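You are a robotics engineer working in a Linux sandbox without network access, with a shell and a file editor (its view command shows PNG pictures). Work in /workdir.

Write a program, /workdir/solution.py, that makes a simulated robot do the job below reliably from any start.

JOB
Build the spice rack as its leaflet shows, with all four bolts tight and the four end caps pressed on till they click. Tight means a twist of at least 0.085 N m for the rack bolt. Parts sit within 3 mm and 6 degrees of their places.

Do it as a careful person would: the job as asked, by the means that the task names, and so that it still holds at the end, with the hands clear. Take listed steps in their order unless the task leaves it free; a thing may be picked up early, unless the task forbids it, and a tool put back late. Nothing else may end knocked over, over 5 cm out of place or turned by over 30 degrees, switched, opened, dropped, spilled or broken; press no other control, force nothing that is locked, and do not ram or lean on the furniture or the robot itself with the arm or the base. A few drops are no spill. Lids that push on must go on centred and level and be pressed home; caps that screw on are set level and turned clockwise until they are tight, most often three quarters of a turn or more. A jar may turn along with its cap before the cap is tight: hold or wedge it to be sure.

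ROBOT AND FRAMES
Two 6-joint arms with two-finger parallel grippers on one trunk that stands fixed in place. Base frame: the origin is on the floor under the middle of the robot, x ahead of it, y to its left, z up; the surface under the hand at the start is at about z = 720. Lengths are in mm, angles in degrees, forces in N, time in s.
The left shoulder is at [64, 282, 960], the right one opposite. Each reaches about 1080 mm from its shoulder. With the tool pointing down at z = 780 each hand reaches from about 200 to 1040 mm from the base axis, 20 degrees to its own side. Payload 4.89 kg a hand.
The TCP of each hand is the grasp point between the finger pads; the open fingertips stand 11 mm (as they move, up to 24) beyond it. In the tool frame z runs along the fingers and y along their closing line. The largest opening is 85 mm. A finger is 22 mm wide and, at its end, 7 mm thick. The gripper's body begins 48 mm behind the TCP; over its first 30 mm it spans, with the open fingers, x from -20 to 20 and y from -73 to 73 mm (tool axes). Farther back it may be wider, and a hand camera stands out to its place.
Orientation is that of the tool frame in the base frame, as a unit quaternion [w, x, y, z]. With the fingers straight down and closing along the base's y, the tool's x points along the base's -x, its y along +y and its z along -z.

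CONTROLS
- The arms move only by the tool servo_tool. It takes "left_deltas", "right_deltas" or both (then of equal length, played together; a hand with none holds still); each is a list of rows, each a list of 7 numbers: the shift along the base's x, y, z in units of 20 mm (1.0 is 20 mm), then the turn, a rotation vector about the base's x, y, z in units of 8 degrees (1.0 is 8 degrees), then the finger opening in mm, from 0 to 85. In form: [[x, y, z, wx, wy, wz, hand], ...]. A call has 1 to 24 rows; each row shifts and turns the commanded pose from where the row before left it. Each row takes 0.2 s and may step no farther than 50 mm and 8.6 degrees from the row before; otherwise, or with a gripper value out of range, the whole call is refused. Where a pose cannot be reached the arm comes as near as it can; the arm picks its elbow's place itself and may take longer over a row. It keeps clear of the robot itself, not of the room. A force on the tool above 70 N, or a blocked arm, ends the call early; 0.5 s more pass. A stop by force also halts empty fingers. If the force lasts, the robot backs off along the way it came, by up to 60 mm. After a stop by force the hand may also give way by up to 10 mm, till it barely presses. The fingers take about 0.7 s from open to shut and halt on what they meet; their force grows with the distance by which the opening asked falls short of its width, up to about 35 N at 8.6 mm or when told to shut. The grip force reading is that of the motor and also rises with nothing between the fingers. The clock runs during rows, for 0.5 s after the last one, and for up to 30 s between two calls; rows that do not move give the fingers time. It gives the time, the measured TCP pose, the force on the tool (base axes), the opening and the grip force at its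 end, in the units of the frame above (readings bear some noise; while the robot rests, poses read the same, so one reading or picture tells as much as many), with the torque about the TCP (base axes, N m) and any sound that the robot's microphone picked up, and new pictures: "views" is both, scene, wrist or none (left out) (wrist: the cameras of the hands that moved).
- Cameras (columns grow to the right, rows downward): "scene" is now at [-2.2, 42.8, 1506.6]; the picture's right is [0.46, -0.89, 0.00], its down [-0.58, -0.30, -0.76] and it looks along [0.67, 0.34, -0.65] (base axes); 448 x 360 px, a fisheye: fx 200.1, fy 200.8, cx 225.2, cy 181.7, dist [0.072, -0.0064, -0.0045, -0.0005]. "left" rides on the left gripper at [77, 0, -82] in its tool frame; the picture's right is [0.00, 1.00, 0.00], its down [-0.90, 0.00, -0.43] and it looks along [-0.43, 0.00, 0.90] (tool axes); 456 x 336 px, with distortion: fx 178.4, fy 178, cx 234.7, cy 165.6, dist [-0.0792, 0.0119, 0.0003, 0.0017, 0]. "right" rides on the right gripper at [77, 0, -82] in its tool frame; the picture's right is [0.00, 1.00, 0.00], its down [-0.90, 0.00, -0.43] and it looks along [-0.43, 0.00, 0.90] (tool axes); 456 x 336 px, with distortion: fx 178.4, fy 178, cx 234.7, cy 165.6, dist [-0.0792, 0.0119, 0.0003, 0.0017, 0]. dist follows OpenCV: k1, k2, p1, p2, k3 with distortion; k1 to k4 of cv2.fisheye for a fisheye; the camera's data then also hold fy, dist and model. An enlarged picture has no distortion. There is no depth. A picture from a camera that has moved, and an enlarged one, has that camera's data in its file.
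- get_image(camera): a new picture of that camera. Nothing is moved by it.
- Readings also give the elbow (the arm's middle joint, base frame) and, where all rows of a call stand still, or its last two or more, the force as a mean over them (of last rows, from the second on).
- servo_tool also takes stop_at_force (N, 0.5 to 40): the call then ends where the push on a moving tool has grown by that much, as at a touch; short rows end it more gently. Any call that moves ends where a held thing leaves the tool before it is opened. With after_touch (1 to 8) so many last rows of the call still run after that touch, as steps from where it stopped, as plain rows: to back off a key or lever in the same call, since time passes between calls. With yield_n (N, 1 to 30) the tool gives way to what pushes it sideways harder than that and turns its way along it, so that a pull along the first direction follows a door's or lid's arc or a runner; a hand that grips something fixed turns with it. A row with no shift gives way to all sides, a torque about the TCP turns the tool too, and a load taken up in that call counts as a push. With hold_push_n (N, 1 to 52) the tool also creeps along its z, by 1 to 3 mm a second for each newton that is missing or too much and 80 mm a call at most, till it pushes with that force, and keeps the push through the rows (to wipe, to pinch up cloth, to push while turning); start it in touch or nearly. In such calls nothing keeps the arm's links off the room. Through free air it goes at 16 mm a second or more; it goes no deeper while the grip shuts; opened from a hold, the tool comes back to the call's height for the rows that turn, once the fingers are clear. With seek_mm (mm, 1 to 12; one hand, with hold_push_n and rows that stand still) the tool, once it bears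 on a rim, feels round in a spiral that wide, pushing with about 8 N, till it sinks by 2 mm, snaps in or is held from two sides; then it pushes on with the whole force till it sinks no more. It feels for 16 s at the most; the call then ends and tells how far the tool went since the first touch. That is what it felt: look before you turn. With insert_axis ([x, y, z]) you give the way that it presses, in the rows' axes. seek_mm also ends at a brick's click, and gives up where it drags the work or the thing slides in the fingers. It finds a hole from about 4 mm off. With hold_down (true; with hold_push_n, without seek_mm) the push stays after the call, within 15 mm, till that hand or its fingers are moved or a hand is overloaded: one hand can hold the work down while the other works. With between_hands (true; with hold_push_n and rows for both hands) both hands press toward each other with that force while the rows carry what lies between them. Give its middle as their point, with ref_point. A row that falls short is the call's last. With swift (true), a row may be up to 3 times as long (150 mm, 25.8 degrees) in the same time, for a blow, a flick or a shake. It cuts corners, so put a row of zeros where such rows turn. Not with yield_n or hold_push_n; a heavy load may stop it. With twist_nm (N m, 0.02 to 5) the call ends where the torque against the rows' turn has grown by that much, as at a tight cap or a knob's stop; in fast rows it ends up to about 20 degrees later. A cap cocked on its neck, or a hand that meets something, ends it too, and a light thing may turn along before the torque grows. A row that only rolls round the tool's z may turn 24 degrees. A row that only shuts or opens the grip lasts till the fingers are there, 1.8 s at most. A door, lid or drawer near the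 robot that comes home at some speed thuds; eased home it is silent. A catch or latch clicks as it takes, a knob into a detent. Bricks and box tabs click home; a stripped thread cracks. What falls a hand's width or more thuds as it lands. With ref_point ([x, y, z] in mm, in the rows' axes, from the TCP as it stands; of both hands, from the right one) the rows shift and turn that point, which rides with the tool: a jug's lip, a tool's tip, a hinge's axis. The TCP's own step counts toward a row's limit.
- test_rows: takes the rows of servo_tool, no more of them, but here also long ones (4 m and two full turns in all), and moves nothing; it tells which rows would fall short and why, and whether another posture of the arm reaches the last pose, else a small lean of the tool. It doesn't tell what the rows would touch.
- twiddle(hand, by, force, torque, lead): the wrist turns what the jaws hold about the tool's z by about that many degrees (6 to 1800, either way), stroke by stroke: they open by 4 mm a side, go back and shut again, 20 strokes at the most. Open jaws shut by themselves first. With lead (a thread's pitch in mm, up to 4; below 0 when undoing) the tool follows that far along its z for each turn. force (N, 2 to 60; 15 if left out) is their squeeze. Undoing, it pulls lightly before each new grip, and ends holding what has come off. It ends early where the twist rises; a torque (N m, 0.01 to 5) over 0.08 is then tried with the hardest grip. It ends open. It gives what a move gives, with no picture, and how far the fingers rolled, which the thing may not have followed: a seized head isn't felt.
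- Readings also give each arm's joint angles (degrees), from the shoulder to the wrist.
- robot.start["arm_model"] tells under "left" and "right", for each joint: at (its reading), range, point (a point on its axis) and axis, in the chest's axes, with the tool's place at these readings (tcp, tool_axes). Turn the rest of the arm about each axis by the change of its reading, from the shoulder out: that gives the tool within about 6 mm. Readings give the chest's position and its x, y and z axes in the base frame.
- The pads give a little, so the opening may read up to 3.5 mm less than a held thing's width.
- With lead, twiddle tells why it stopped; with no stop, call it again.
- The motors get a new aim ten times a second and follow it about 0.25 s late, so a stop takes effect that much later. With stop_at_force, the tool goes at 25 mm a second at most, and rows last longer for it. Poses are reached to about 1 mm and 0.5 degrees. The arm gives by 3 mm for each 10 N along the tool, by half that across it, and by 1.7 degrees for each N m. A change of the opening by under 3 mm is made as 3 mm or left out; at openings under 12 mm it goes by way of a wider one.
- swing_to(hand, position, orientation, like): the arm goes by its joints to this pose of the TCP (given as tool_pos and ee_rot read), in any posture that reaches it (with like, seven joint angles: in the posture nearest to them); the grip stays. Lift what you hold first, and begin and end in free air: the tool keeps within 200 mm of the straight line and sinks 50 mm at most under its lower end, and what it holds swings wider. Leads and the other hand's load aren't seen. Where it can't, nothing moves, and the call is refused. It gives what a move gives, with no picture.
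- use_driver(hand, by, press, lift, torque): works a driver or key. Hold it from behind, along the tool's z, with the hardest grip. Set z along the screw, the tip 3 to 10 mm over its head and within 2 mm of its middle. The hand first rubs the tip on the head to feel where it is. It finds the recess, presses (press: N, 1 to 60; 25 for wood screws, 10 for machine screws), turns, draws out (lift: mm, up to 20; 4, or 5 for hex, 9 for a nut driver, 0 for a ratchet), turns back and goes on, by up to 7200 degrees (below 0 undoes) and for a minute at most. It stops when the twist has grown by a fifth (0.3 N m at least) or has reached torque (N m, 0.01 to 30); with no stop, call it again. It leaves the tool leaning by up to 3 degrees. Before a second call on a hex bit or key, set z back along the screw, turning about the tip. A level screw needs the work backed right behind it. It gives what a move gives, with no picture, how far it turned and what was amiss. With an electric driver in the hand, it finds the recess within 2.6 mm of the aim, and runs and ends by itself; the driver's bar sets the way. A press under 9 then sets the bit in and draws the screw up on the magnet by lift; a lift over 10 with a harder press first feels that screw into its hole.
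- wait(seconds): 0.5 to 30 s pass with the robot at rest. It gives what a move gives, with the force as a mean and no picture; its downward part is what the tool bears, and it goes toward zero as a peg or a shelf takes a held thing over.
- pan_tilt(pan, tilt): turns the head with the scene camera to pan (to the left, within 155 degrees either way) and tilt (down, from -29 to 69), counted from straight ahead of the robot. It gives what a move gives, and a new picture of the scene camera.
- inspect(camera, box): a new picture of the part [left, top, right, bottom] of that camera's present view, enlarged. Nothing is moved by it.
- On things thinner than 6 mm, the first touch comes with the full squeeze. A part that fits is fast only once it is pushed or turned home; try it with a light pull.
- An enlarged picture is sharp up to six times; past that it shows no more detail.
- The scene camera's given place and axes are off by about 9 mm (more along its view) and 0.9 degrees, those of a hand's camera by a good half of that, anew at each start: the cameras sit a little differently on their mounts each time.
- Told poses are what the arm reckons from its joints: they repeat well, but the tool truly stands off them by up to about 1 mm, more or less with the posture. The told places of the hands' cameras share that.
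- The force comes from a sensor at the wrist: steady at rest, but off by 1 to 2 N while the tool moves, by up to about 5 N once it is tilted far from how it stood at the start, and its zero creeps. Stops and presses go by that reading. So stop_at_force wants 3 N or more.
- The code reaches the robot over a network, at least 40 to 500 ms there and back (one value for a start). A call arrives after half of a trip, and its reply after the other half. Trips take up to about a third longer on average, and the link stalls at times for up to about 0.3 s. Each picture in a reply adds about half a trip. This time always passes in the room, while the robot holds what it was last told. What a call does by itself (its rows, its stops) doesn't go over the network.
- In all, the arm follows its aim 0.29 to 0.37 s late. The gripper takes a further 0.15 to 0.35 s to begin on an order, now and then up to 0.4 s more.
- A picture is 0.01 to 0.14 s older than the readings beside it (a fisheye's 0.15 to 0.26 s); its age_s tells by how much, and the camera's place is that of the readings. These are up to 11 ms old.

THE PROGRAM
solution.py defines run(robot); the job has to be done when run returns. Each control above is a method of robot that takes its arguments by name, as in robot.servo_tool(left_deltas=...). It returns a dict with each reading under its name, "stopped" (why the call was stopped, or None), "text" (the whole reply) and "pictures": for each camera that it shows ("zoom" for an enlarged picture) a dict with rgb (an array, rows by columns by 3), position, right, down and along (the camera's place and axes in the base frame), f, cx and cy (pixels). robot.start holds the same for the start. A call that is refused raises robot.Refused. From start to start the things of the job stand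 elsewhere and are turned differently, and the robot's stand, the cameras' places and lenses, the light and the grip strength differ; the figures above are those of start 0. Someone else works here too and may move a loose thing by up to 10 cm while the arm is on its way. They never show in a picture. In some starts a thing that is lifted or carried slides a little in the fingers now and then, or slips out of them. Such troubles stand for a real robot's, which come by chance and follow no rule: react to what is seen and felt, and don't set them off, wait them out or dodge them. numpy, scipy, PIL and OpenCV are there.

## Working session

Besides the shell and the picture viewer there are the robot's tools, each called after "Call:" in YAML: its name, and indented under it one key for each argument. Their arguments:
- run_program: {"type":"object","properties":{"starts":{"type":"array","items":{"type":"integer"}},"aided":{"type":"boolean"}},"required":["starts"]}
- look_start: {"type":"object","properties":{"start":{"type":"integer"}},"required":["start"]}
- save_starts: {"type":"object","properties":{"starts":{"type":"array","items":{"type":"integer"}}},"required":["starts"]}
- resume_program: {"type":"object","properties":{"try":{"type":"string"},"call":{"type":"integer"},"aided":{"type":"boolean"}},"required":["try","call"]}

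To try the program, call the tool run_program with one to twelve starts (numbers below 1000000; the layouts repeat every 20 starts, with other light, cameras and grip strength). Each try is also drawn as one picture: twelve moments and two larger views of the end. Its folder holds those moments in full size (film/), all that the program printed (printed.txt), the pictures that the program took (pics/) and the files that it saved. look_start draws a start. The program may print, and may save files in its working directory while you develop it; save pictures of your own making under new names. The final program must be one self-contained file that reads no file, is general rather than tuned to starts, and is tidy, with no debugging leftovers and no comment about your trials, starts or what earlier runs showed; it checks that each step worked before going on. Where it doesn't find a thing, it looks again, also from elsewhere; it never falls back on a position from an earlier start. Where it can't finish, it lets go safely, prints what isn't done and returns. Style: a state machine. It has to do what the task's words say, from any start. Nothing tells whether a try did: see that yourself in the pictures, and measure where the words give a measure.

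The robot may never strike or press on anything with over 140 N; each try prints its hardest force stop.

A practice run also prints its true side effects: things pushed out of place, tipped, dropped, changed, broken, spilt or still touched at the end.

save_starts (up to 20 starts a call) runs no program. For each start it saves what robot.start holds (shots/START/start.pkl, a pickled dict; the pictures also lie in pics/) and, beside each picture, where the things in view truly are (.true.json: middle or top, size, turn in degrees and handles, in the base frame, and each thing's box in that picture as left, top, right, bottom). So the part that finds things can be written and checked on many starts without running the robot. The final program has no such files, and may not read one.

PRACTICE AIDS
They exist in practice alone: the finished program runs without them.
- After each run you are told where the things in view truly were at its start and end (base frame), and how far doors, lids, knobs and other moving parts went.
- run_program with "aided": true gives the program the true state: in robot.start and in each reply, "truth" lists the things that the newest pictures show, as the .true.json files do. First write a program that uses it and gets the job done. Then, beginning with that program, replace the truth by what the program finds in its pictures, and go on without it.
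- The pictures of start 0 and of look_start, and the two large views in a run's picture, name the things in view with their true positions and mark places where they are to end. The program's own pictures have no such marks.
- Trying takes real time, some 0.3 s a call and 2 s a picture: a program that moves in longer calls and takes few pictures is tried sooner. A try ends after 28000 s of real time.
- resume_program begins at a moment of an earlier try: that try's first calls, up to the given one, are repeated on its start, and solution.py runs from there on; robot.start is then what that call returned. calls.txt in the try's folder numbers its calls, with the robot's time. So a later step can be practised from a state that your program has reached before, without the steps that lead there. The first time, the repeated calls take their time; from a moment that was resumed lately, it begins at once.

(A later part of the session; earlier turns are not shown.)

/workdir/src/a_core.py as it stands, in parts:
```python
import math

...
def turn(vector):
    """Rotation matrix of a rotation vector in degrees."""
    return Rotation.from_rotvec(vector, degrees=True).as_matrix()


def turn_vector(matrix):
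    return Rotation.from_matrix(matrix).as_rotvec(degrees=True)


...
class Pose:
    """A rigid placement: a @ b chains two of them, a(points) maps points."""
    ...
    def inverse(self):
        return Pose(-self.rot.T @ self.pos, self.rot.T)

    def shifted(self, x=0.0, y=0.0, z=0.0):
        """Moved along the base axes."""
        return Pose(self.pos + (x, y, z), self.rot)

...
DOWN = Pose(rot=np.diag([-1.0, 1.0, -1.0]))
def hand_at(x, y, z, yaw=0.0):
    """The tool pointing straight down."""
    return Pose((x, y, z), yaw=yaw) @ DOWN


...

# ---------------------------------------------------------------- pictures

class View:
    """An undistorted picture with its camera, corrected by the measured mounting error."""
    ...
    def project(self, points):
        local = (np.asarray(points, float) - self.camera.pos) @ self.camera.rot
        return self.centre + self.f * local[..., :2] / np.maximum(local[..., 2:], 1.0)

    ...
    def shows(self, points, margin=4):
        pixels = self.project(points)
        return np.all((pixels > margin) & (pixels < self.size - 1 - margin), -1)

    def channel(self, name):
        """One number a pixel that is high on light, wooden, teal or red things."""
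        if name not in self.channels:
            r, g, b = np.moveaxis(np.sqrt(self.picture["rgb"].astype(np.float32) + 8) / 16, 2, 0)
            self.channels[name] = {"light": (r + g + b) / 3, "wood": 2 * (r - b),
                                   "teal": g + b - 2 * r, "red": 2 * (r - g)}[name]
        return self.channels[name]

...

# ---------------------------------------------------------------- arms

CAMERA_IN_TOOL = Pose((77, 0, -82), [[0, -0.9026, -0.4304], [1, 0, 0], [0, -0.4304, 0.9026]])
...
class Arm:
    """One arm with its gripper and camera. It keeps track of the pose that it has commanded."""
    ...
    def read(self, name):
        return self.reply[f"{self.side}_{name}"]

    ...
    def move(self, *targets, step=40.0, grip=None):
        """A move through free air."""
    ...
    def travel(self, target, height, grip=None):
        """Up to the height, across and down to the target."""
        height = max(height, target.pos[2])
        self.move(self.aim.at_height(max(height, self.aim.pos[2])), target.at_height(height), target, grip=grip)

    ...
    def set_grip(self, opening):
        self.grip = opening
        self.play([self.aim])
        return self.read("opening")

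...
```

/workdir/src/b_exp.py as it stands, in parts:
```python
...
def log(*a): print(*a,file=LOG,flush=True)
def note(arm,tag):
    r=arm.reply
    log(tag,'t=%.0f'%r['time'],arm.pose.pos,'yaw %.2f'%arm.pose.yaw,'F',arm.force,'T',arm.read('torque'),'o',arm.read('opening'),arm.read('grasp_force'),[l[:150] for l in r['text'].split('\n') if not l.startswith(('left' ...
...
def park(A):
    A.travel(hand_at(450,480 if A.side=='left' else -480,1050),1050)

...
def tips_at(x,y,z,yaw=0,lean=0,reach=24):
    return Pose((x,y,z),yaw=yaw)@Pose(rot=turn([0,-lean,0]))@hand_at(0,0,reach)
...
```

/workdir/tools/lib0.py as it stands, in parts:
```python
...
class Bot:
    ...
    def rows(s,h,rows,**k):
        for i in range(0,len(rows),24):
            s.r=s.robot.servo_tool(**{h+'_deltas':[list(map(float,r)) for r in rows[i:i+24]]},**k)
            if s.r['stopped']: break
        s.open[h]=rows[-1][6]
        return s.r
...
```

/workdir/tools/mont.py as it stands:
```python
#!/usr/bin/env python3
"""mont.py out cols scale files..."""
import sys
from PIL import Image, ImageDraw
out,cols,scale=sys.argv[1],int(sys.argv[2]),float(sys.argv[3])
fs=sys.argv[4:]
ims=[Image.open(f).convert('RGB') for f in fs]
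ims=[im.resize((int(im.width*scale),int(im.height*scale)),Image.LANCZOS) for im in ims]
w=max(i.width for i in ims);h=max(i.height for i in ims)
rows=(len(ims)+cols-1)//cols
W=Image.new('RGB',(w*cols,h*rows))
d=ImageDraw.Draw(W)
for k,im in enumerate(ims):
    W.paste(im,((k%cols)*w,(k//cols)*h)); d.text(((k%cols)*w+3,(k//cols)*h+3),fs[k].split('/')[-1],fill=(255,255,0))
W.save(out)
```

```bash
cd /workdir && d=$(ls -d runs/* | tail -1); cut -c1-190 $d/log.txt | grep -v "'stopped', 'text'"; tail -3 $d/calls.txt; python3 tools/mont.py /tmp/m.png 5 0.65 $d/pics/*_zoom.png
```

```text
at rod t=1355 [ 660.4 -125.9  772.2] yaw 0.22 F [0.1 0.5 0.7] T [-0.16, -0.01, 0.01] o 17.6 0.1 []
gripped t=1357 [ 660.3 -125.9  772.2] yaw 0.22 F [-0.1  0.6  0.9] T [-0.15, -0.02, -0.02] o 6.0 33.3 []
349 1355.1 s servo_tool
350 1357.0 s servo_tool
351 1358.9 s servo_tool
```

View /tmp/m.png

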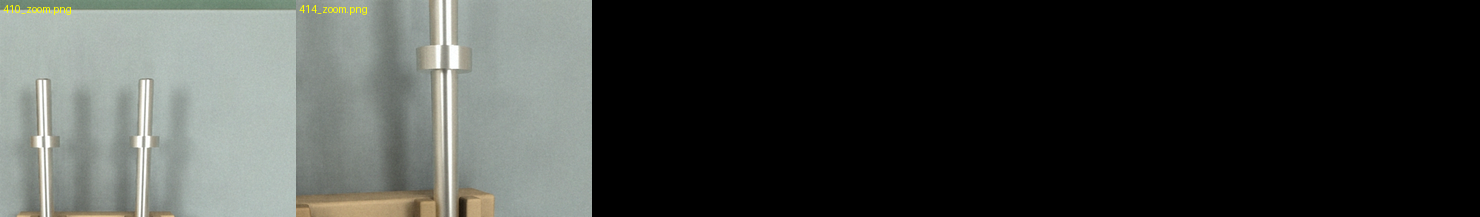

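View /workdir/runs/019_start0/film.png

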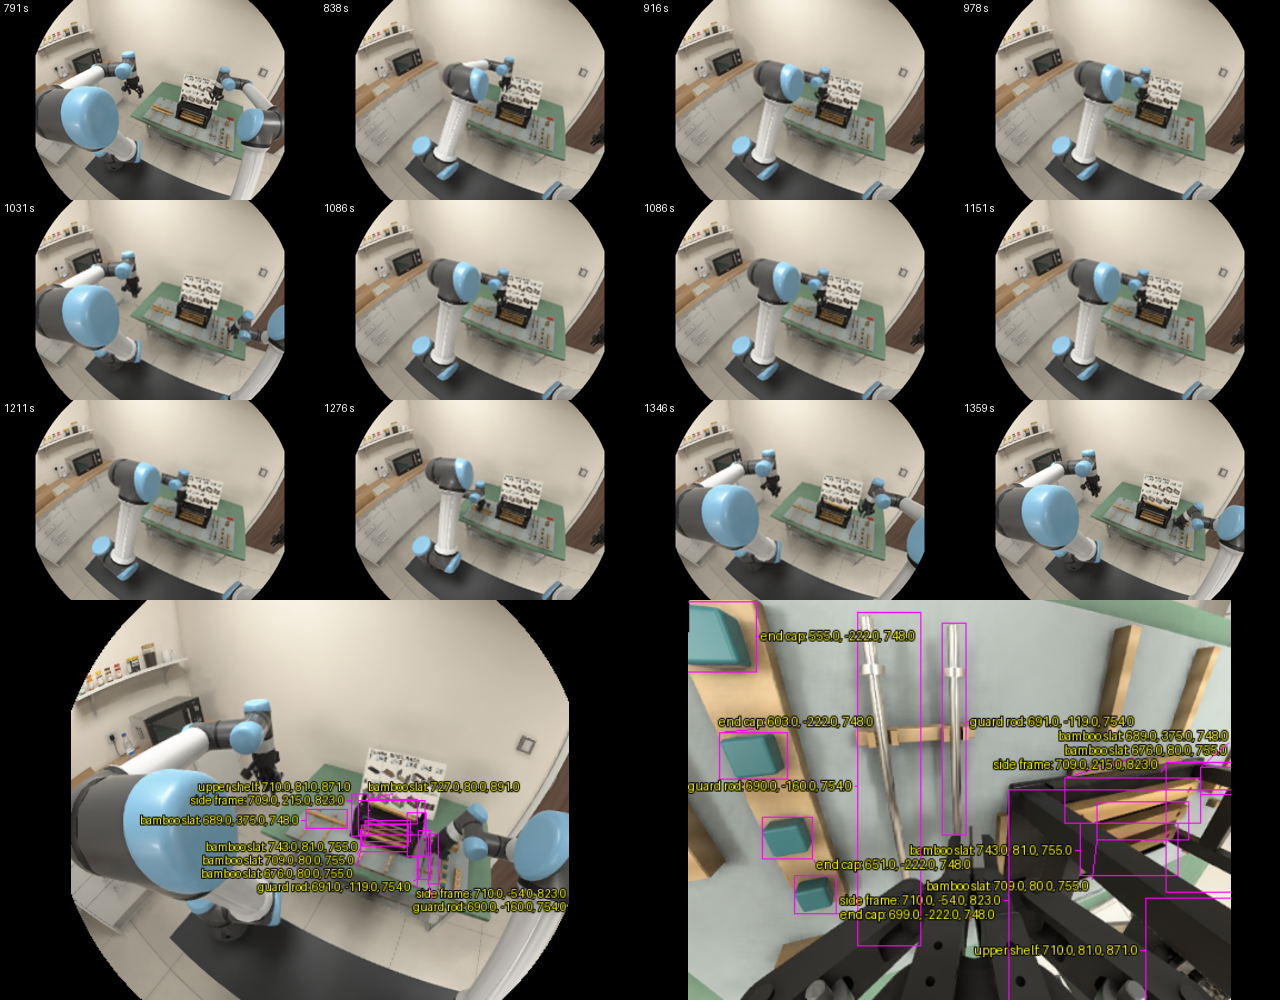

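```bash
cd /workdir && diff <(head -342 runs/018_start0/calls.txt) <(head -342 runs/019_start0/calls.txt) | head -30; ls runs/019_start0/film
```

```text
235,239c235,239
< 235 813.7 s servo_tool
< 236 815.1 s servo_tool
< 237 816.7 s servo_tool
< 238 818.4 s servo_tool
< 239 818.8 s inspect
---
> 235 813.9 s servo_tool
> 236 815.3 s servo_tool
> 237 816.9 s servo_tool
> 238 818.5 s servo_tool
> 239 818.9 s inspect
245,281c245,281
< 245 837.8 s servo_tool
< 246 838.1 s inspect
< 247 840.1 s servo_tool
< 248 841.7 s servo_tool
< 249 843.4 s servo_tool
< 250 845.0 s servo_tool
< 251 846.6 s servo_tool
< 252 848.2 s servo_tool
< 253 849.8 s servo_tool
< 254 852.2 s servo_tool
< 255 916.3 s twiddle
< 256 978.7 s twiddle
< 257 1013.5 s twiddle
< 258 1015.5 s servo_tool
< 259 1015.9 s inspect
< 260 1020.1 s servo_tool
< 261 1024.5 s servo_tool
00_791s.png
01_838s.png
02_916s.png
03_978s.png
04_1031s.png
05_1086s.png
06_1086s.png
07_1151s.png
08_1211s.png
09_1276s.png
10_1346s.png
11_1359s.png
```

```bash
cd /workdir && cat > /tmp/body.py <<'EOF'
def again(f,R,*a):
    for k in range(3):
        try: return f(R,*a)
        except Trouble as e:
            log('TROUBLE',e); note(R,'tr'); R.set_grip(20); R.move(R.aim.shifted(z=150))
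def run(robot):
    L,R=Arm(robot,'left'),Arm(robot,'right')
    L.mount=np.array([-5.6,-2.05,-6.6,-.19,-.6,.28]); base=Pose((709.94,80.9,735.2),yaw=.1); Z=970
    R.mount=np.array([-1.17,-.85,-4.33,.08,-.3,.11])
    R.set_grip(18); R.move(R.aim.shifted(z=200))
    R.travel(base@hand_at(0,-60,330,0),Z)
    seat=base
    again(rod,R,base@Pose((-19,-199.6,19)),base@Pose((50,0,156),yaw=90),Z,20)
    again(rod,R,base@Pose((-20,-240,19)),base@Pose((-50,0,156),yaw=90),Z,0)
    again(cap,R,base@Pose((-155,-302,23)),base@Pose((50,-135,178)),Z)
    again(cap,R,base@Pose((-107,-302,23)),base@Pose((-50,-135,178)),Z)
    park(R)
EOF
cat src/a_core.py src/b_exp.py /tmp/body.py > solution.py
```

```text
(no output)
```

Call:
resume_program:
  try: "019_start0"
  call: 351
  aided: true

```text
start 0: the program ran to its end; ended at 1591 s after 135 calls; force stops 0; side effects: none; picture: runs/020_start0/film.png
truly, at the start (base frame, mm): bamboo slat middle [545.0, 375.0, 748.0], turned -90.0 degrees; bamboo slat middle [581.0, 375.0, 748.0], turned -90.0 degrees; bamboo slat middle [617.0, 375.0, 748.0], turned -90.0 degrees; bamboo slat middle [653.0, 375.0, 748.0], turned -90.0 degrees; bamboo slat middle [689.0, 375.0, 748.0], turned -90.0 degrees; side frame middle [782.0, 430.0, 815.0], turned -90.0 degrees; guard rod middle [690.0, -120.0, 754.0], turned 0.0 degrees; side frame middle [782.0, 340.0, 815.0], turned -90.0 degrees; guard rod middle [690.0, -160.0, 754.0], turned 0.0 degrees; upper shelf middle [570.0, 80.0, 755.0], turned -90.0 degrees; end cap middle [555.0, -222.0, 748.0], turned -90.0 degrees; end cap middle [603.0, -222.0, 748.0], turned -90.0 degrees; end cap middle [651.0, -222.0, 748.0], turned -90.0 degrees; end cap middle [699.0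, -222.0, 748.0], turned -90.0 degrees; red hex key middle [780.0, -255.0, 787.0], turned 0.0 degrees; spice rack base middle [710.0, 80.0, 750.0], turned -90.0 degrees
truly, at the end (base frame, mm): bamboo slat middle [744.0, 81.0, 755.0], turned -89.0 degrees; bamboo slat middle [710.0, 81.0, 755.0], turned -89.0 degrees; bamboo slat middle [676.0, 80.0, 755.0], turned -89.0 degrees; bamboo slat middle [728.0, 80.0, 891.0], turned -95.0 degrees; bamboo slat middle [689.0, 375.0, 748.0], turned -90.0 degrees; side frame middle [709.0, 216.0, 823.0], turned -90.0 degrees; guard rod middle [761.0, 81.0, 891.0], turned 91.0 degrees; side frame middle [712.0, -54.0, 823.0], turned -90.0 degrees; guard rod middle [661.0, 80.0, 891.0], turned 90.0 degrees; upper shelf middle [711.0, 81.0, 871.0], turned -90.0 degrees; rack bolt middle [694.0, -54.0, 865.0], turned -123.0 degrees; end cap middle [762.0, -53.0, 906.0], turned -91.0 degrees; rack bolt middle [730.0, -54.0, 865.0], turned -120.0 degrees; end cap middle [662.0, -54.0, 906.0], turned -89.0 degrees; rack bolt middle [727.0, 216.0, 865.0], turned -71.0 degrees; end cap middle [651.0, -222.0, 748.0], turned -90.0 degrees
```

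```bash
cd /workdir && d=$(ls -d runs/* | tail -1); cut -c1-190 $d/log.txt | grep -v "'stopped', 'text'"; tail -3 $d/calls.txt; python3 tools/mont.py /tmp/m.png 5 0.65 $d/pics/*_zoom.png
```

```text
at rod t=1376 [ 661.4 -125.   772.2] yaw 0.12 F [-0.1  0.3  0.7] T [-0.11, -0.03, 0.01] o 18.0 0.1 []
gripped t=1377 [ 661.4 -125.2  772.1] yaw 0.12 F [-0.2 -1.   1.2] T [-0.17, -0.01, 0.01] o 6.0 33.1 []
lifted t=1379 [ 661.3 -124.9  796.8] yaw 0.10 F [-0.1  0.3 -1.1] T [-0.07, 0.01, -0.02] o 6.0 33.0 []
over t=1395 [760.2  50.8 931.9] yaw 89.84 F [-0.2 -0.4 -0.7] T [0.0, -0.04, 0.01] o 5.5 33.1 []
want [759.9   51.09 910.21]
down t=1398 [759.8  50.7 923.9] yaw 90.16 F [-0.1 -0.4 -1.2] T [-0.04, 0.04, 0.1] o 6.0 33.6 ["stopped in row 8 (right hand): the force on the tool changed by as much as was asked; the comma
open t=1400 [760.3  50.8 924.8] yaw 90.16 F [ 0.3 -0.3 -0.4] T [-0.01, 0.03, 0.01] o 13.9 0.2 []
   truth [([759.0, 80.0, 900.0], 90.0, 11), ([690.0, -160.0, 754.0], 0.0, 9)]
at rod t=1415 [ 661.1 -159.9  774.4] yaw -0.00 F [ 0.  -0.4 -0.1] T [0.02, 0.01, 0.03] o 18.0 0.1 []
gripped t=1417 [ 661.1 -160.   774.3] yaw -0.00 F [ 0.  -0.2 -0.1] T [0.0, -0.03, 0.03] o 6.0 33.6 []
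lifted t=1419 [ 661.  -159.8  798.8] yaw -0.00 F [ 0.1  0.  -1.4] T [-0.05, 0.01, 0.01] o 6.0 33.6 []
over t=1435 [660.5  51.3 933.4] yaw 90.00 F [ 0.2  0.3 -1. ] T [-0.12, 0.02, 0.02] o 6.0 33.1 []
want [660.81  51.55 911.3 ]
down t=1440 [660.3  51.4 911.1] yaw 90.16 F [-0.6 -0.1  0.4] T [-0.04, 0.02, 0.08] o 6.0 33.3 ["stopped in row 17 (right hand): the force on the tool changed by as much as was asked; the com
open t=1442 [660.4  51.4 911. ] yaw 89.60 F [-0.1  0.   0.3] T [-0.05, -0.03, 0.04] o 13.9 0.0 []
   truth [([760.0, 80.0, 900.0], 90.0, 11), ([660.0, 80.0, 891.0], 90.0, 9)]
  cap [-0.67  0.08  0.  ]
at cap t=1460 [ 555.2 -220.6  775.2] yaw -0.23 F [ 0.2 -0.5  0. ] T [0.02, 0.03, 0.04] o 31.9 0.1 []
gripped t=1461 [ 555.2 -220.7  775.3] yaw -0.23 F [ 0.5 -0.9  0.2] T [0.02, 0.07, 0.05] o 19.2 35.0 []
lifted t=1463 [ 555.3 -220.7  795.4] yaw -0.23 F [ 0.4 -0.2 -1.1] T [-0.01, 0.04, 0.02] o 19.2 34.8 []
over t=1478 [760.3 -52.7 944.8] yaw -0.69 F [-0.3 -0.2 -0.2] T [-0.01, -0.05, 0.02] o 18.8 34.8 []
want [760.57 -53.42 930.3 ]
touch t=1482 [760.7 -53.2 934.7] yaw -0.69 F [-0.4 -0.5  0.8] T [-0.03, 0.03, 0.03] o 18.8 35.0 ["stopped in row 13 (right hand): the force on the tool changed by as much as was asked; the c
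   truth [([761.0, -53.0, 907.0], -91.0, 0), ([603.0, -222.0, 748.0], -90.0, 0), ([651.0, -222.0, 748.0], -90.0, 0)]
on cap t=1494 [761.3 -53.8 940. ] yaw -0.23 F [ 0.1 -0.6  1.1] T [0.04, 0.01, 0.04] o 0.0 24.6 ["stopped in row 14 (right hand): the force on the tool changed by as much as was asked; the co
press t=1496 [761.3 -53.8 939.9] yaw -0.23 F [ 0.  -0.7  3.6] T [0.02, 0.01, 0.05] o 0.0 25.1 []
press t=1497 [761.4 -53.8 939.8] yaw -0.23 F [-0.5 -0.8  5.6] T [0.01, 0.01, 0.05] o 0.0 24.9 []
press t=1498 [761.4 -53.8 939.8] yaw -0.23 F [-0.8 -1.   7.5] T [0.02, 0.03, 0.06] o 0.0 25.1 []
press t=1500 [761.4 -53.8 939.6] yaw -0.23 F [-1.2 -1.3 10.8] T [0.03, 0.06, 0.05] o 0.0 25.1 []
press t=1501 [761.2 -53.9 939.5] yaw -0.23 F [-1.  -0.7 13. ] T [-0.01, 0.06, 0.04] o 0.0 24.7 []
press t=1503 [761.3 -54.2 938.7] yaw -0.23 F [-2.5 -1.9 15.5] T [-0.04, 0.07, 0.03] o 0.0 25.2 ['heard: snap']
press t=1504 [761.3 -54.2 938.7] yaw -0.23 F [-2.  -1.5 16.8] T [-0.01, 0.07, 0.03] o 0.0 25.2 []
press t=1506 [761.3 -54.2 938.7] yaw -0.23 F [-2.4 -1.8 20.4] T [-0.01, 0.11, 0.03] o 0.0 25.5 []
press t=1507 [761.4 -54.2 938.6] yaw -0.23 F [-2.7 -1.8 22.2] T [-0.04, 0.11, 0.03] o 0.0 24.7 []
press t=1508 [761.5 -54.2 938.6] yaw -0.23 F [-3.1 -1.9 26.1] T [-0.07, 0.18, 0.04] o 0.0 24.9 []
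press t=1510 [761.5 -54.1 938.6] yaw -0.11 F [-3.5 -2.2 27.7] T [-0.05, 0.18, 0.04] o 0.0 25.5 []
press t=1511 [761.5 -54.2 938.6] yaw -0.11 F [-1.5 -1.2 31.5] T [-0.03, 0.17, 0.04] o 0.0 25.2 []
press t=1512 [761.6 -54.1 938.5] yaw -0.11 F [-4.2 -2.7 33.3] T [-0.02, 0.2, 0.04] o 0.0 25.2 []
press t=1514 [761.6 -54.2 938.5] yaw -0.11 F [-2.6 -1.7 36.7] T [-0.03, 0.19, 0.05] o 0.0 24.8 []
   truth [([761.0, -53.0, 906.0], -91.0, 0), ([603.0, -222.0, 748.0], -90.0, 0), ([651.0, -222.0, 748.0], -90.0, 0)]
  cap [-0.65 -0.02  0.  ]
at cap t=1530 [ 602.5 -221.8  775.3] yaw 0.34 F [ 0.2 -0.2 -0.1] T [-0.03, 0.03, 0.02] o 31.9 0.1 []
gripped t=1532 [ 602.4 -221.8  775.3] yaw 0.34 F [0.2 0.  0.2] T [-0.05, 0.02, 0.01] o 18.8 34.1 []
lifted t=1534 [ 602.5 -221.7  795.4] yaw 0.34 F [ 0.2 -0.3 -0.4] T [0.0, 0.01, 0.01] o 18.8 35.2 []
over t=1549 [660.1 -54.9 944.5] yaw 0.92 F [ 0.3 -0.3 -0.4] T [0.0, 0.04, 0.02] o 18.8 34.9 []
want [659.76 -54.68 930.3 ]
touch t=1553 [660.3 -54.4 933.9] yaw 0.92 F [ 0.7 -0.2  0.9] T [0.05, -0.02, 0.03] o 18.8 34.9 ["stopped in row 14 (right hand): the force on the tool changed by as much as was asked; the co
   truth [([761.0, -53.0, 906.0], -91.0, 0), ([661.0, -54.0, 907.0], -89.0, 0), ([651.0, -222.0, 748.0], -90.0, 0)]
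on cap t=1564 [659.7 -54.5 940.2] yaw -0.11 F [ 0.3 -0.3  1.2] T [0.0, 0.04, 0.03] o 0.0 24.6 ["stopped in row 13 (right hand): the force on the tool changed by as much as was asked; the com
press t=1566 [659.8 -54.4 940.2] yaw -0.11 F [-0.1 -0.6  3.9] T [0.02, 0.03, 0.03] o 0.0 25.4 []
press t=1567 [659.6 -54.5 940.1] yaw -0.11 F [-0.4 -0.5  5.9] T [-0.01, 0.02, 0.02] o 0.0 25.0 []
press t=1568 [660.  -54.3 940. ] yaw -0.11 F [ 0.1 -0.6  8.8] T [0.04, -0.02, 0.03] o 0.0 25.3 []
press t=1570 [659.7 -54.4 940. ] yaw -0.11 F [ 0.5 -0.3 11.1] T [0.03, 0.03, 0.03] o 0.0 25.4 []
press t=1571 [659.9 -54.3 939.9] yaw -0.11 F [ 0.1 -0.7 13.3] T [0.06, 0.0, 0.02] o 0.0 25.4 []
press t=1572 [659.9 -54.2 939.8] yaw -0.11 F [-0.5 -0.5 17.3] T [0.01, 0.02, 0.02] o 0.0 25.2 []
press t=1574 [659.9 -54.2 939.8] yaw -0.11 F [-0.8 -0.8 19.2] T [0.03, 0.04, 0.02] o 0.0 25.0 []
press t=1575 [659.9 -54.1 939.7] yaw -0.11 F [-1.5 -1.4 23.2] T [0.04, 0.05, 0.02] o 0.0 24.2 []
press t=1577 [660.1 -54.2 939.6] yaw -0.11 F [-1.9 -1.5 25.2] T [0.01, 0.06, 0.02] o 0.0 25.0 []
press t=1578 [659.9 -54.4 938.7] yaw -0.11 F [-2.3 -1.7 27.6] T [-0.02, 0.09, 0.03] o 0.0 25.6 ['heard: snap']
press t=1580 [660.  -54.4 938.7] yaw -0.11 F [-5.3 -3.3 30.3] T [-0.06, 0.13, 0.03] o 0.0 24.8 []
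press t=1581 [660.  -54.4 938.6] yaw -0.11 F [-3.5 -2.1 33.7] T [-0.07, 0.11, 0.03] o 0.0 25.2 []
press t=1582 [660.  -54.5 938.6] yaw -0.11 F [-3.6 -2.4 35.6] T [-0.05, 0.13, 0.03] o 0.0 24.9 []
press t=1584 [660.1 -54.5 938.6] yaw -0.11 F [-4.1 -2.5 37.7] T [-0.07, 0.12, 0.04] o 0.0 24.4 []
   truth [([762.0, -53.0, 906.0], -91.0, 0), ([662.0, -54.0, 906.0], -89.0, 0), ([651.0, -222.0, 748.0], -90.0, 0)]
484 1585.5 s servo_tool
485 1585.9 s inspect
486 1590.4 s servo_tool
```

View /tmp/m.png

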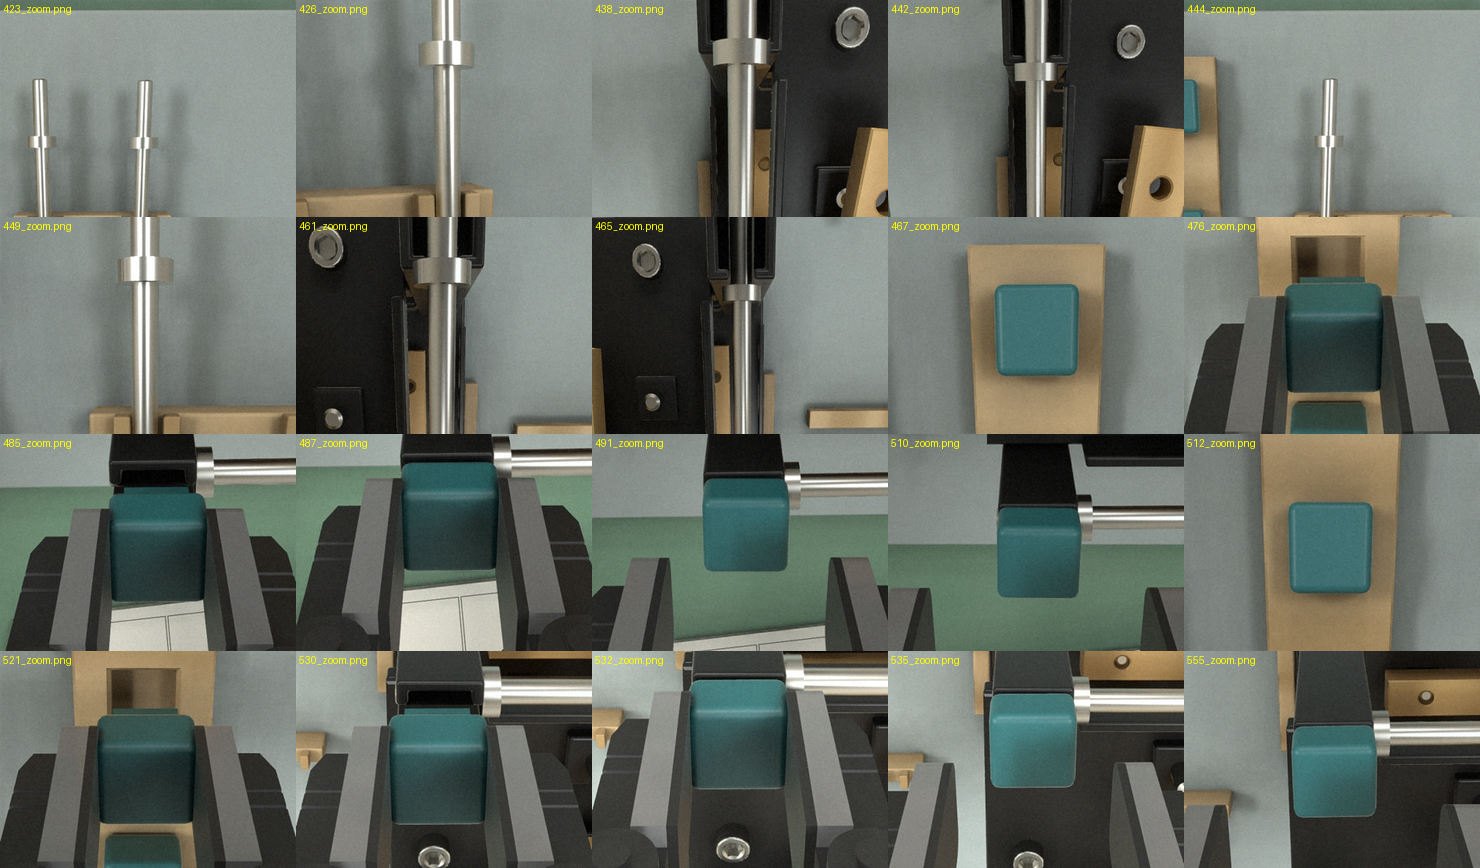

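```bash
cd /workdir && mkdir -p old && cp src/a_core.py src/b_exp.py old/ && python3 - <<'EOF'
s=open('src/a_core.py').read()
a=s.index('# ---------------------------------------------------------------- pictures')
b=s.index('# ---------------------------------------------------------------- arms')
open('src/1_geometry.py','w').write(s[:a])
open('src/2_pictures.py','w').write(s[a:b])
open('src/3_arms.py','w').write(s[b:])
EOF
rm src/a_core.py src/b_exp.py
cat >> src/2_pictures.py <<'EOF'
class Solid:
    """A convex piece whose outline shows in a channel: higher inside (sign 1), lower (-1) or either (0)."""

    def __init__(self, corners, channel, sign):
        self.corners, self.channel, self.sign = np.array(corners, float), channel, sign

    def outline(self, view, pose):
        """Points of the outline in the piece's frame, and their inward normals in the picture."""
        pixels = view.project(pose(self.corners))
        hull = cv2.convexHull(pixels.astype(np.float32), returnPoints=False).ravel()
        points, normals = [], []
        for a, b in zip(hull, np.roll(hull, -1)):
            count = int(np.clip(np.linalg.norm(self.corners[b] - self.corners[a]) / 1.2, 1, 28))
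            share = (np.arange(count)[:, None] + 0.5) / count
            points.append(self.corners[a] + share * (self.corners[b] - self.corners[a]))
            along = pixels[b] - pixels[a]
            normals.append(np.tile([-along[1], along[0]] / np.linalg.norm(along), (count, 1)))
        points, normals = np.concatenate(points), np.concatenate(normals)
        seen = view.shows(pose(points))
        return points[seen], normals[seen]

    def contrast(self, view, pixels, normals, width):
        """The step across the outline at these pixels, looking so many pixels to either side."""
        image = view.channel(self.channel)
        step = 0
        for offset in np.array([-1, -0.4, 0.4, 1]) * width:
            at = (pixels + offset * normals).astype(np.float32)
            step = step + np.sign(offset) / 2 * cv2.remap(image, at[..., 0], at[..., 1], cv2.INTER_LINEAR,
                                                          borderMode=cv2.BORDER_REPLICATE)
        return self.sign * step if self.sign else np.abs(step)


def nudge(values):
    """The small pose of three shifts and three turns."""
    return Pose(values[:3], turn(values[3:]))


def fit_outline(view, solids, guess, reach, lever):
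    """The pose near the guess at which the outlines lie on edges, and the share of them that does.

    reach gives, for three shifts and three turns in the part's frame, how far to search;
    lever is the distance at which a turn is felt.
    """
    reach = np.array(reach, float)
    free = np.flatnonzero(reach)
    unit = np.where(free < 3, 1.0, math.degrees(1 / lever))
    values, step, share = np.zeros(6), 1.2, 0.0
    counts = np.ceil(reach[free] / unit / step).astype(int)
    while step > 0.03:
        pose = guess @ nudge(values)
        trials = np.stack(np.meshgrid(*(np.arange(-n, n + 1) for n in counts)), -1).reshape(-1, len(free))
        trials = trials * step * unit
        steps = []
        for solid in solids:
            points, normals = solid.outline(view, pose)
            if not len(points):
                continue
            pixels = view.project(pose(points))
            slopes = [view.project((guess @ nudge(values + 0.1 * np.eye(6)[k]))(points)) - pixels for k in free]
            scale = view.f / np.linalg.norm(pose(points) - view.camera.pos, axis=1, keepdims=True)
            moved = pixels + np.tensordot(trials, np.array(slopes) / 0.1, 1)
            steps.append(solid.contrast(view, moved, normals, np.maximum(1.3 * max(step, 0.3) * scale, 1.5)))
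        if not steps:
            return guess, 0.0
        steps = np.concatenate(steps, 1)
        stray = (((values[free] + trials) / reach[free]) ** 2).sum(1)
        best = np.argmax(np.arcsinh(steps / 0.05).mean(1) - 0.03 * stray)
        values[free] += trials[best]
        share = float((steps[best] > 0.03).mean())
        step, counts = step / 2, np.full(len(free), 3)
    return guess @ nudge(values), share


def block(x, y, z):
    """Corners of a box; each argument is a half width or a pair of limits."""
    limits = [(-v, v) if np.isscalar(v) else v for v in (x, y, z)]
    return np.array(list(itertools.product(*limits)), float)


def circles(*sections):
    """Corners of a round piece along z, from pairs of radius and height."""
    angles = np.linspace(0, 2 * math.pi, 28, endpoint=False)
    return np.concatenate([np.stack([r * np.cos(angles), r * np.sin(angles), z + 0 * angles], 1) for r, z in sections])


def rounded(half_x, half_y, height, radius):
    """Corners of a box with rounded edges that hangs from z = 0."""
    ball = np.array([v for v in itertools.product((-1, 0, 1), repeat=3) if any(v)], float)
    ball *= radius / np.linalg.norm(ball, axis=1, keepdims=True)
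    core = block(half_x - radius, half_y - radius, (radius - height, -radius))
    return (core[:, None] + ball).reshape(-1, 3)


EOF
sed -i 's/^import math$/import itertools\nimport math/' src/1_geometry.py
cat > tools/off.py <<'EOF'
"""offline helpers"""
import json,glob,pickle,sys
for f in ('1_geometry','2_pictures','3_arms'): exec(open('/workdir/src/%s.py'%f).read())
np.set_printoptions(precision=2,suppress=True,linewidth=200)
def load(f):
    p=json.load(open(f+'.json')); p={k:(np.array(v) if isinstance(v,list) else v) for k,v in p.items()}
    p['rgb']=cv2.imread(f+'.png')[...,::-1].copy(); return p
def overlay(view,solids,pose,text='',s=1.0):
    im=(255*(view.picture['rgb']/255.)**.7).astype(np.uint8); im=cv2.resize(im,None,fx=s,fy=s)
    for so in solids:
        pts,_=so.outline(view,pose)
        for u in (view.project(pose(pts))+.5)*s-.5 if len(pts) else []: cv2.circle(im,(int(u[0]*16),int(u[1]*16)),14,(255,0,0),-1,cv2.LINE_AA,4)
    cv2.putText(im,text,(2,12),0,.42,(255,255,0)); return im
def sheet(ims,cols,out='/tmp/m.png'):
    w=max(i.shape[1] for i in ims); rows=[]
    for k in range(0,len(ims),cols):
        h=max(i.shape[0] for i in ims[k:k+cols]); R=np.zeros((h+2,(w+2)*cols,3),np.uint8)
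        for j,i in enumerate(ims[k:k+cols]): R[:i.shape[0],j*(w+2):j*(w+2)+i.shape[1]]=i
        rows.append(R)
    cv2.imwrite(out,np.vstack(rows)[...,::-1])
EOF
cat > /tmp/t.py <<'EOF'
exec(open('/workdir/tools/off.py').read())
ML=np.array([-5.6,-2.05,-6.6,-.19,-.6,.28]); MR=np.array([-1.17,-.85,-4.33,.08,-.3,.11])
base=Pose((709.94,80.9,735.2),yaw=.1)
alongx=lambda c:c[:,[2,0,1]]
SL=[Solid(rounded(108,9,14,.8),'wood',1)]
CP=[Solid(rounded(9.25,9.25,10,1.5),'teal',1)]
BT=[Solid(circles((4.7,0)),'light',1),Solid(circles((3,-7),(3,-16.3),(2.4,-17)),'light',1)]
BS=[Solid(circles((5,0),(5,-6)),'wood',-1)]
RD=[Solid(alongx(circles((6,-124.5),(6,-120.3))),'light',0),Solid(alongx(circles((3,-144.5),(3,-70))),'light',0)]
def tool(v):
    p=v.picture; return Pose(p['position'],np.stack([p[k] for k in('right','down','along')],1))@CAMERA_IN_TOOL.inverse()
T=[('018_start0','365',ML,SL,base@Pose((-57,295,20),yaw=90),[5,5,0,0,0,2],100),
('018_start0','387',ML,SL,base@Pose((-21,295,20),yaw=90),[5,5,0,0,0,2],100),
('018_start0','374',ML,SL,Pose((0,0,16))@DOWN.inverse(),[5,0,5,0,3,0],100),
('018_start0','395',ML,SL,Pose((0,0,17))@DOWN.inverse(),[5,0,5,0,3,0],100),
('020_start0','467',MR,CP,base@Pose((-155,-302,23)),[5,5,0,0,0,10],10),
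('020_start0','476',MR,CP,Pose((0,0,17))@DOWN.inverse(),[5,0,5,0,10,0],10),
('020_start0','485',MR,CP,Pose((0,0,17))@DOWN.inverse(),[5,0,5,0,10,0],10),
('020_start0','530',MR,CP,Pose((0,0,17))@DOWN.inverse(),[5,0,5,0,10,0],10),
('018_start0','285',MR,BS,base@Pose((-90,-365,22)),[5,5,0,0,0,0],10),
('014_start0','223',MR,BT,Pose((0,0,19))@DOWN.inverse(),[4,0,4,0,10,0],12),
('018_start0','295',MR,BT,tips_at(4,0,-2.6,0,14).inverse() if 0 else (Pose((4,0,-2.6))@Pose(rot=turn([0,-14,0]))@hand_at(0,0,24)).inverse(),[4,0,4,0,10,0],12),
('018_start0','339',MR,BT,(Pose((4,0,-3))@Pose(rot=turn([0,-12,0]))@hand_at(0,0,24)).inverse(),[4,0,4,0,10,0],12),
('020_start0','423',MR,RD,base@Pose((-20,-200,19)),[5,4,0,0,0,0],100),
('020_start0','426',MR,RD,base@Pose((-20,-200,19)),[5,4,0,0,0,0],100),
('020_start0','438',MR,RD,hand_at(-30,0,19).inverse(),[5,0,5,0,0,0],100),
('020_start0','461',MR,RD,hand_at(-30,0,19).inverse(),[5,0,5,0,0,0],100)]
ims=[]
import time
for run,n,m,so,g,r,lev in T:
    v=View(load('/workdir/runs/%s/pics/%s_zoom'%(run,n)),m)
    if g.pos[2]<300: g=tool(v)@g
    t=time.time(); p,sh=fit_outline(v,so,g,r,lev); d=g.inverse()@p
    print(n,d.pos,turn_vector(d.rot),'%.2f'%sh,'%.2fs'%(time.time()-t)); ims.append(overlay(v,so,p,n,.8))
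sheet(ims,4)
EOF
python3 /tmp/t.py
```

```text
Traceback (most recent call last):
  File "/tmp/t.py", line 33, in <module>
    t=time.time(); p,sh=fit_outline(v,so,g,r,lev); d=g.inverse()@p
                        ~~~~~~~~~~~^^^^^^^^^^^^^^
  File "<string>", line 201, in fit_outline
  File "<string>", line 166, in contrast
ValueError: operands could not be broadcast together with shapes (4,) (73,2) 
```

View /tmp/m.png

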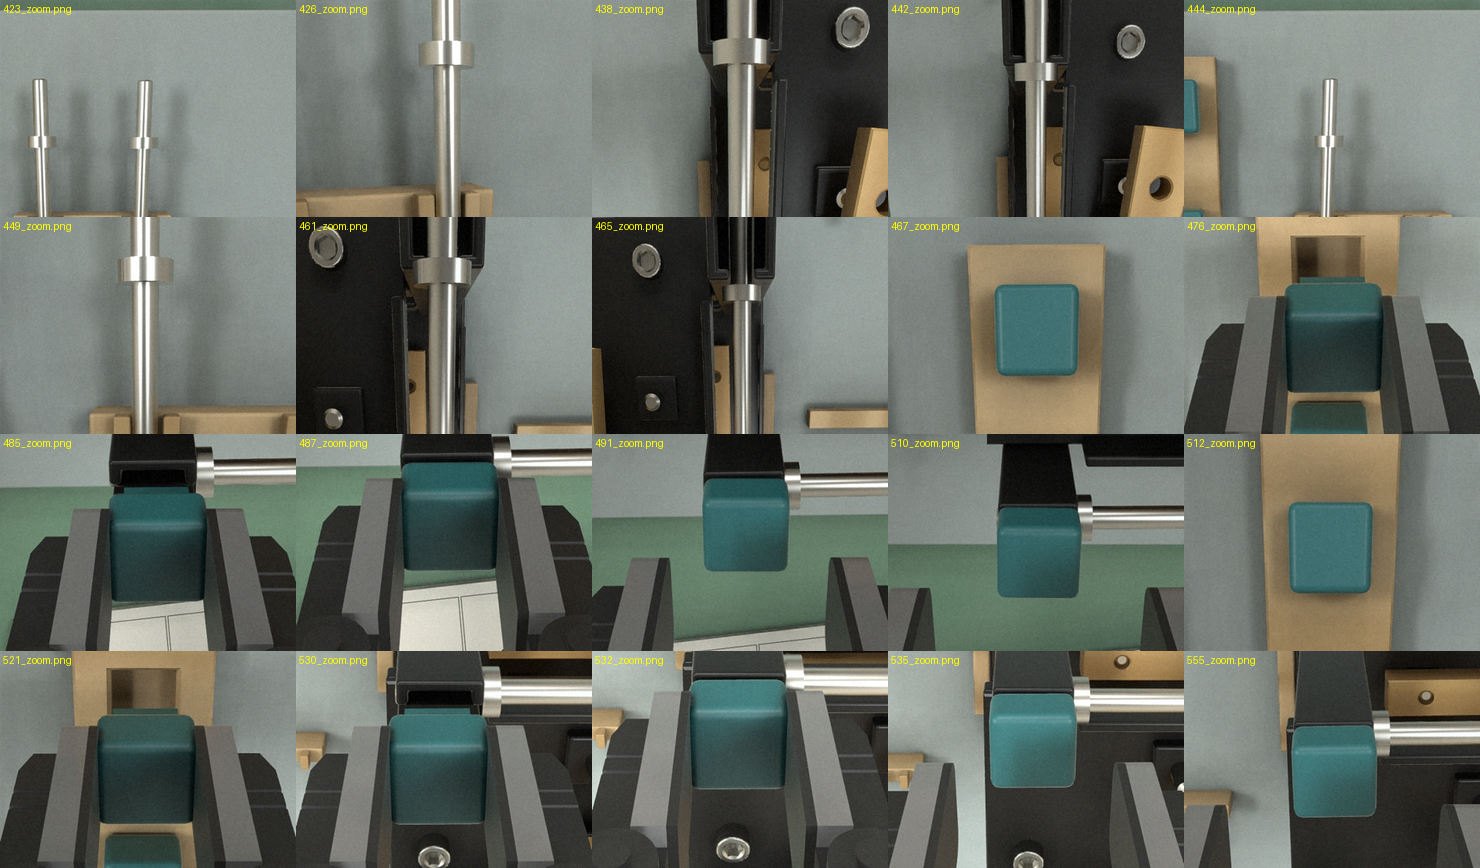

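```bash
cd /workdir && python3 - <<'EOF'
s=open('src/2_pictures.py').read()
s=s.replace("""        for offset in np.array([-1, -0.4, 0.4, 1]) * width:
            at = (pixels + offset * normals).astype(np.float32)""","""        for offset in (-1, -0.4, 0.4, 1):
            at = (pixels + offset * width * normals).astype(np.float32)""")
open('src/2_pictures.py','w').write(s)
EOF
python3 /tmp/t.py
```

```text
365 [ 0.3  -0.22  0.  ] [ 0.    0.   -0.11] 1.00 0.01s
387 [ 0.56 -0.22  0.  ] [ 0.    0.   -0.15] 1.00 0.01s
374 [-0.34 -0.    2.4 ] [0.   1.25 0.  ] 1.00 0.01s
395 [-0.68  0.    2.21] [ 0.    1.05 -0.  ] 1.00 0.01s
467 [-0.71  0.08  0.  ] [0. 0. 0.] 1.00 0.01s
476 [-1.8   0.    1.61] [ 0.   -6.88  0.  ] 0.91 0.01s
485 [-0.6  -0.   -1.24] [ 0.   -6.45 -0.  ] 0.94 0.01s
530 [-0.97  0.    0.94] [ 0.   -6.66  0.  ] 0.93 0.01s
285 [-0.52  0.07  0.  ] [0. 0. 0.] 1.00 0.01s
223 [-0.79 -0.    1.31] [ 0.   -0.72 -0.  ] 0.79 0.01s
295 [ 2.03 -0.    3.97] [ 0.   18.26 -0.  ] 0.54 0.01s
339 [-2.92  0.    7.76] [-0.   18.08 -0.  ] 0.60 0.01s
423 [-0.56  3.75  0.  ] [0. 0. 0.] 0.51 0.01s
426 [-1.05 -2.1   0.  ] [0. 0. 0.] 0.44 0.01s
438 [-2.1  -0.   -5.59] [0. 0. 0.] 0.80 0.01s
461 [-2.44 -0.   -3.71] [-0. -0.  0.] 0.71 0.01s
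```

View /tmp/m.png

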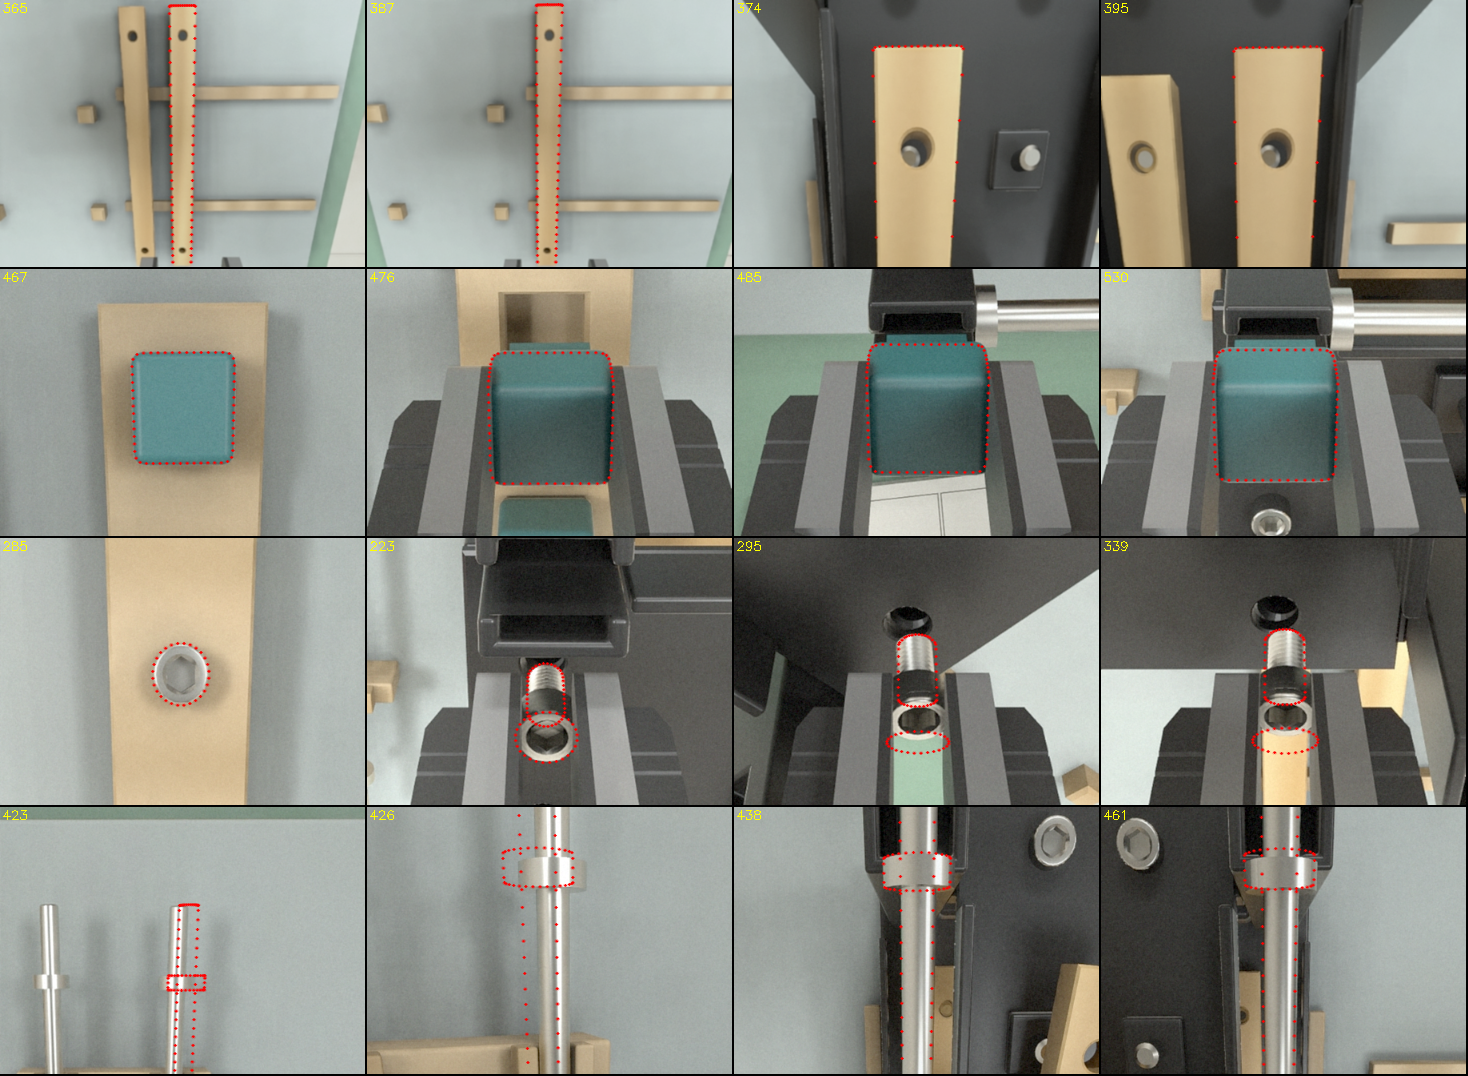

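```bash
cd /workdir && cat > /tmp/t2.py <<'EOF'
exec(open('/workdir/tools/off.py').read())
ims=[]
for f in ['020_start0/pics/423','020_start0/pics/426','020_start0/pics/449','004_start0/pics/019','018_start0/pics/411','020_start0/pics/438','020_start0/pics/465','020_start0/pics/442']:
    v=View(load('/workdir/runs/%s_zoom'%f)); c=v.channel('wood'); c=cv2.GaussianBlur(c,(0,0),1)
    print(np.percentile(c,[5,50,95,99]))
    ims.append(cv2.resize(np.repeat(np.clip(128+(c-np.median(c))*900,0,255).astype(np.uint8)[...,None],3,2),None,fx=.6,fy=.6))
sheet(ims,4)
EOF
python3 /tmp/t2.py
```

```text
[-0.03 -0.02  0.04  0.15]
[-0.03 -0.02  0.29  0.32]
[-0.03 -0.02  0.29  0.33]
[-0.03 -0.01  0.28  0.3 ]
[-0.04 -0.01  0.12  0.13]
[-0.02  0.01  0.37  0.42]
[-0.03  0.02  0.3   0.37]
[-0.02  0.    0.4   0.42]
```

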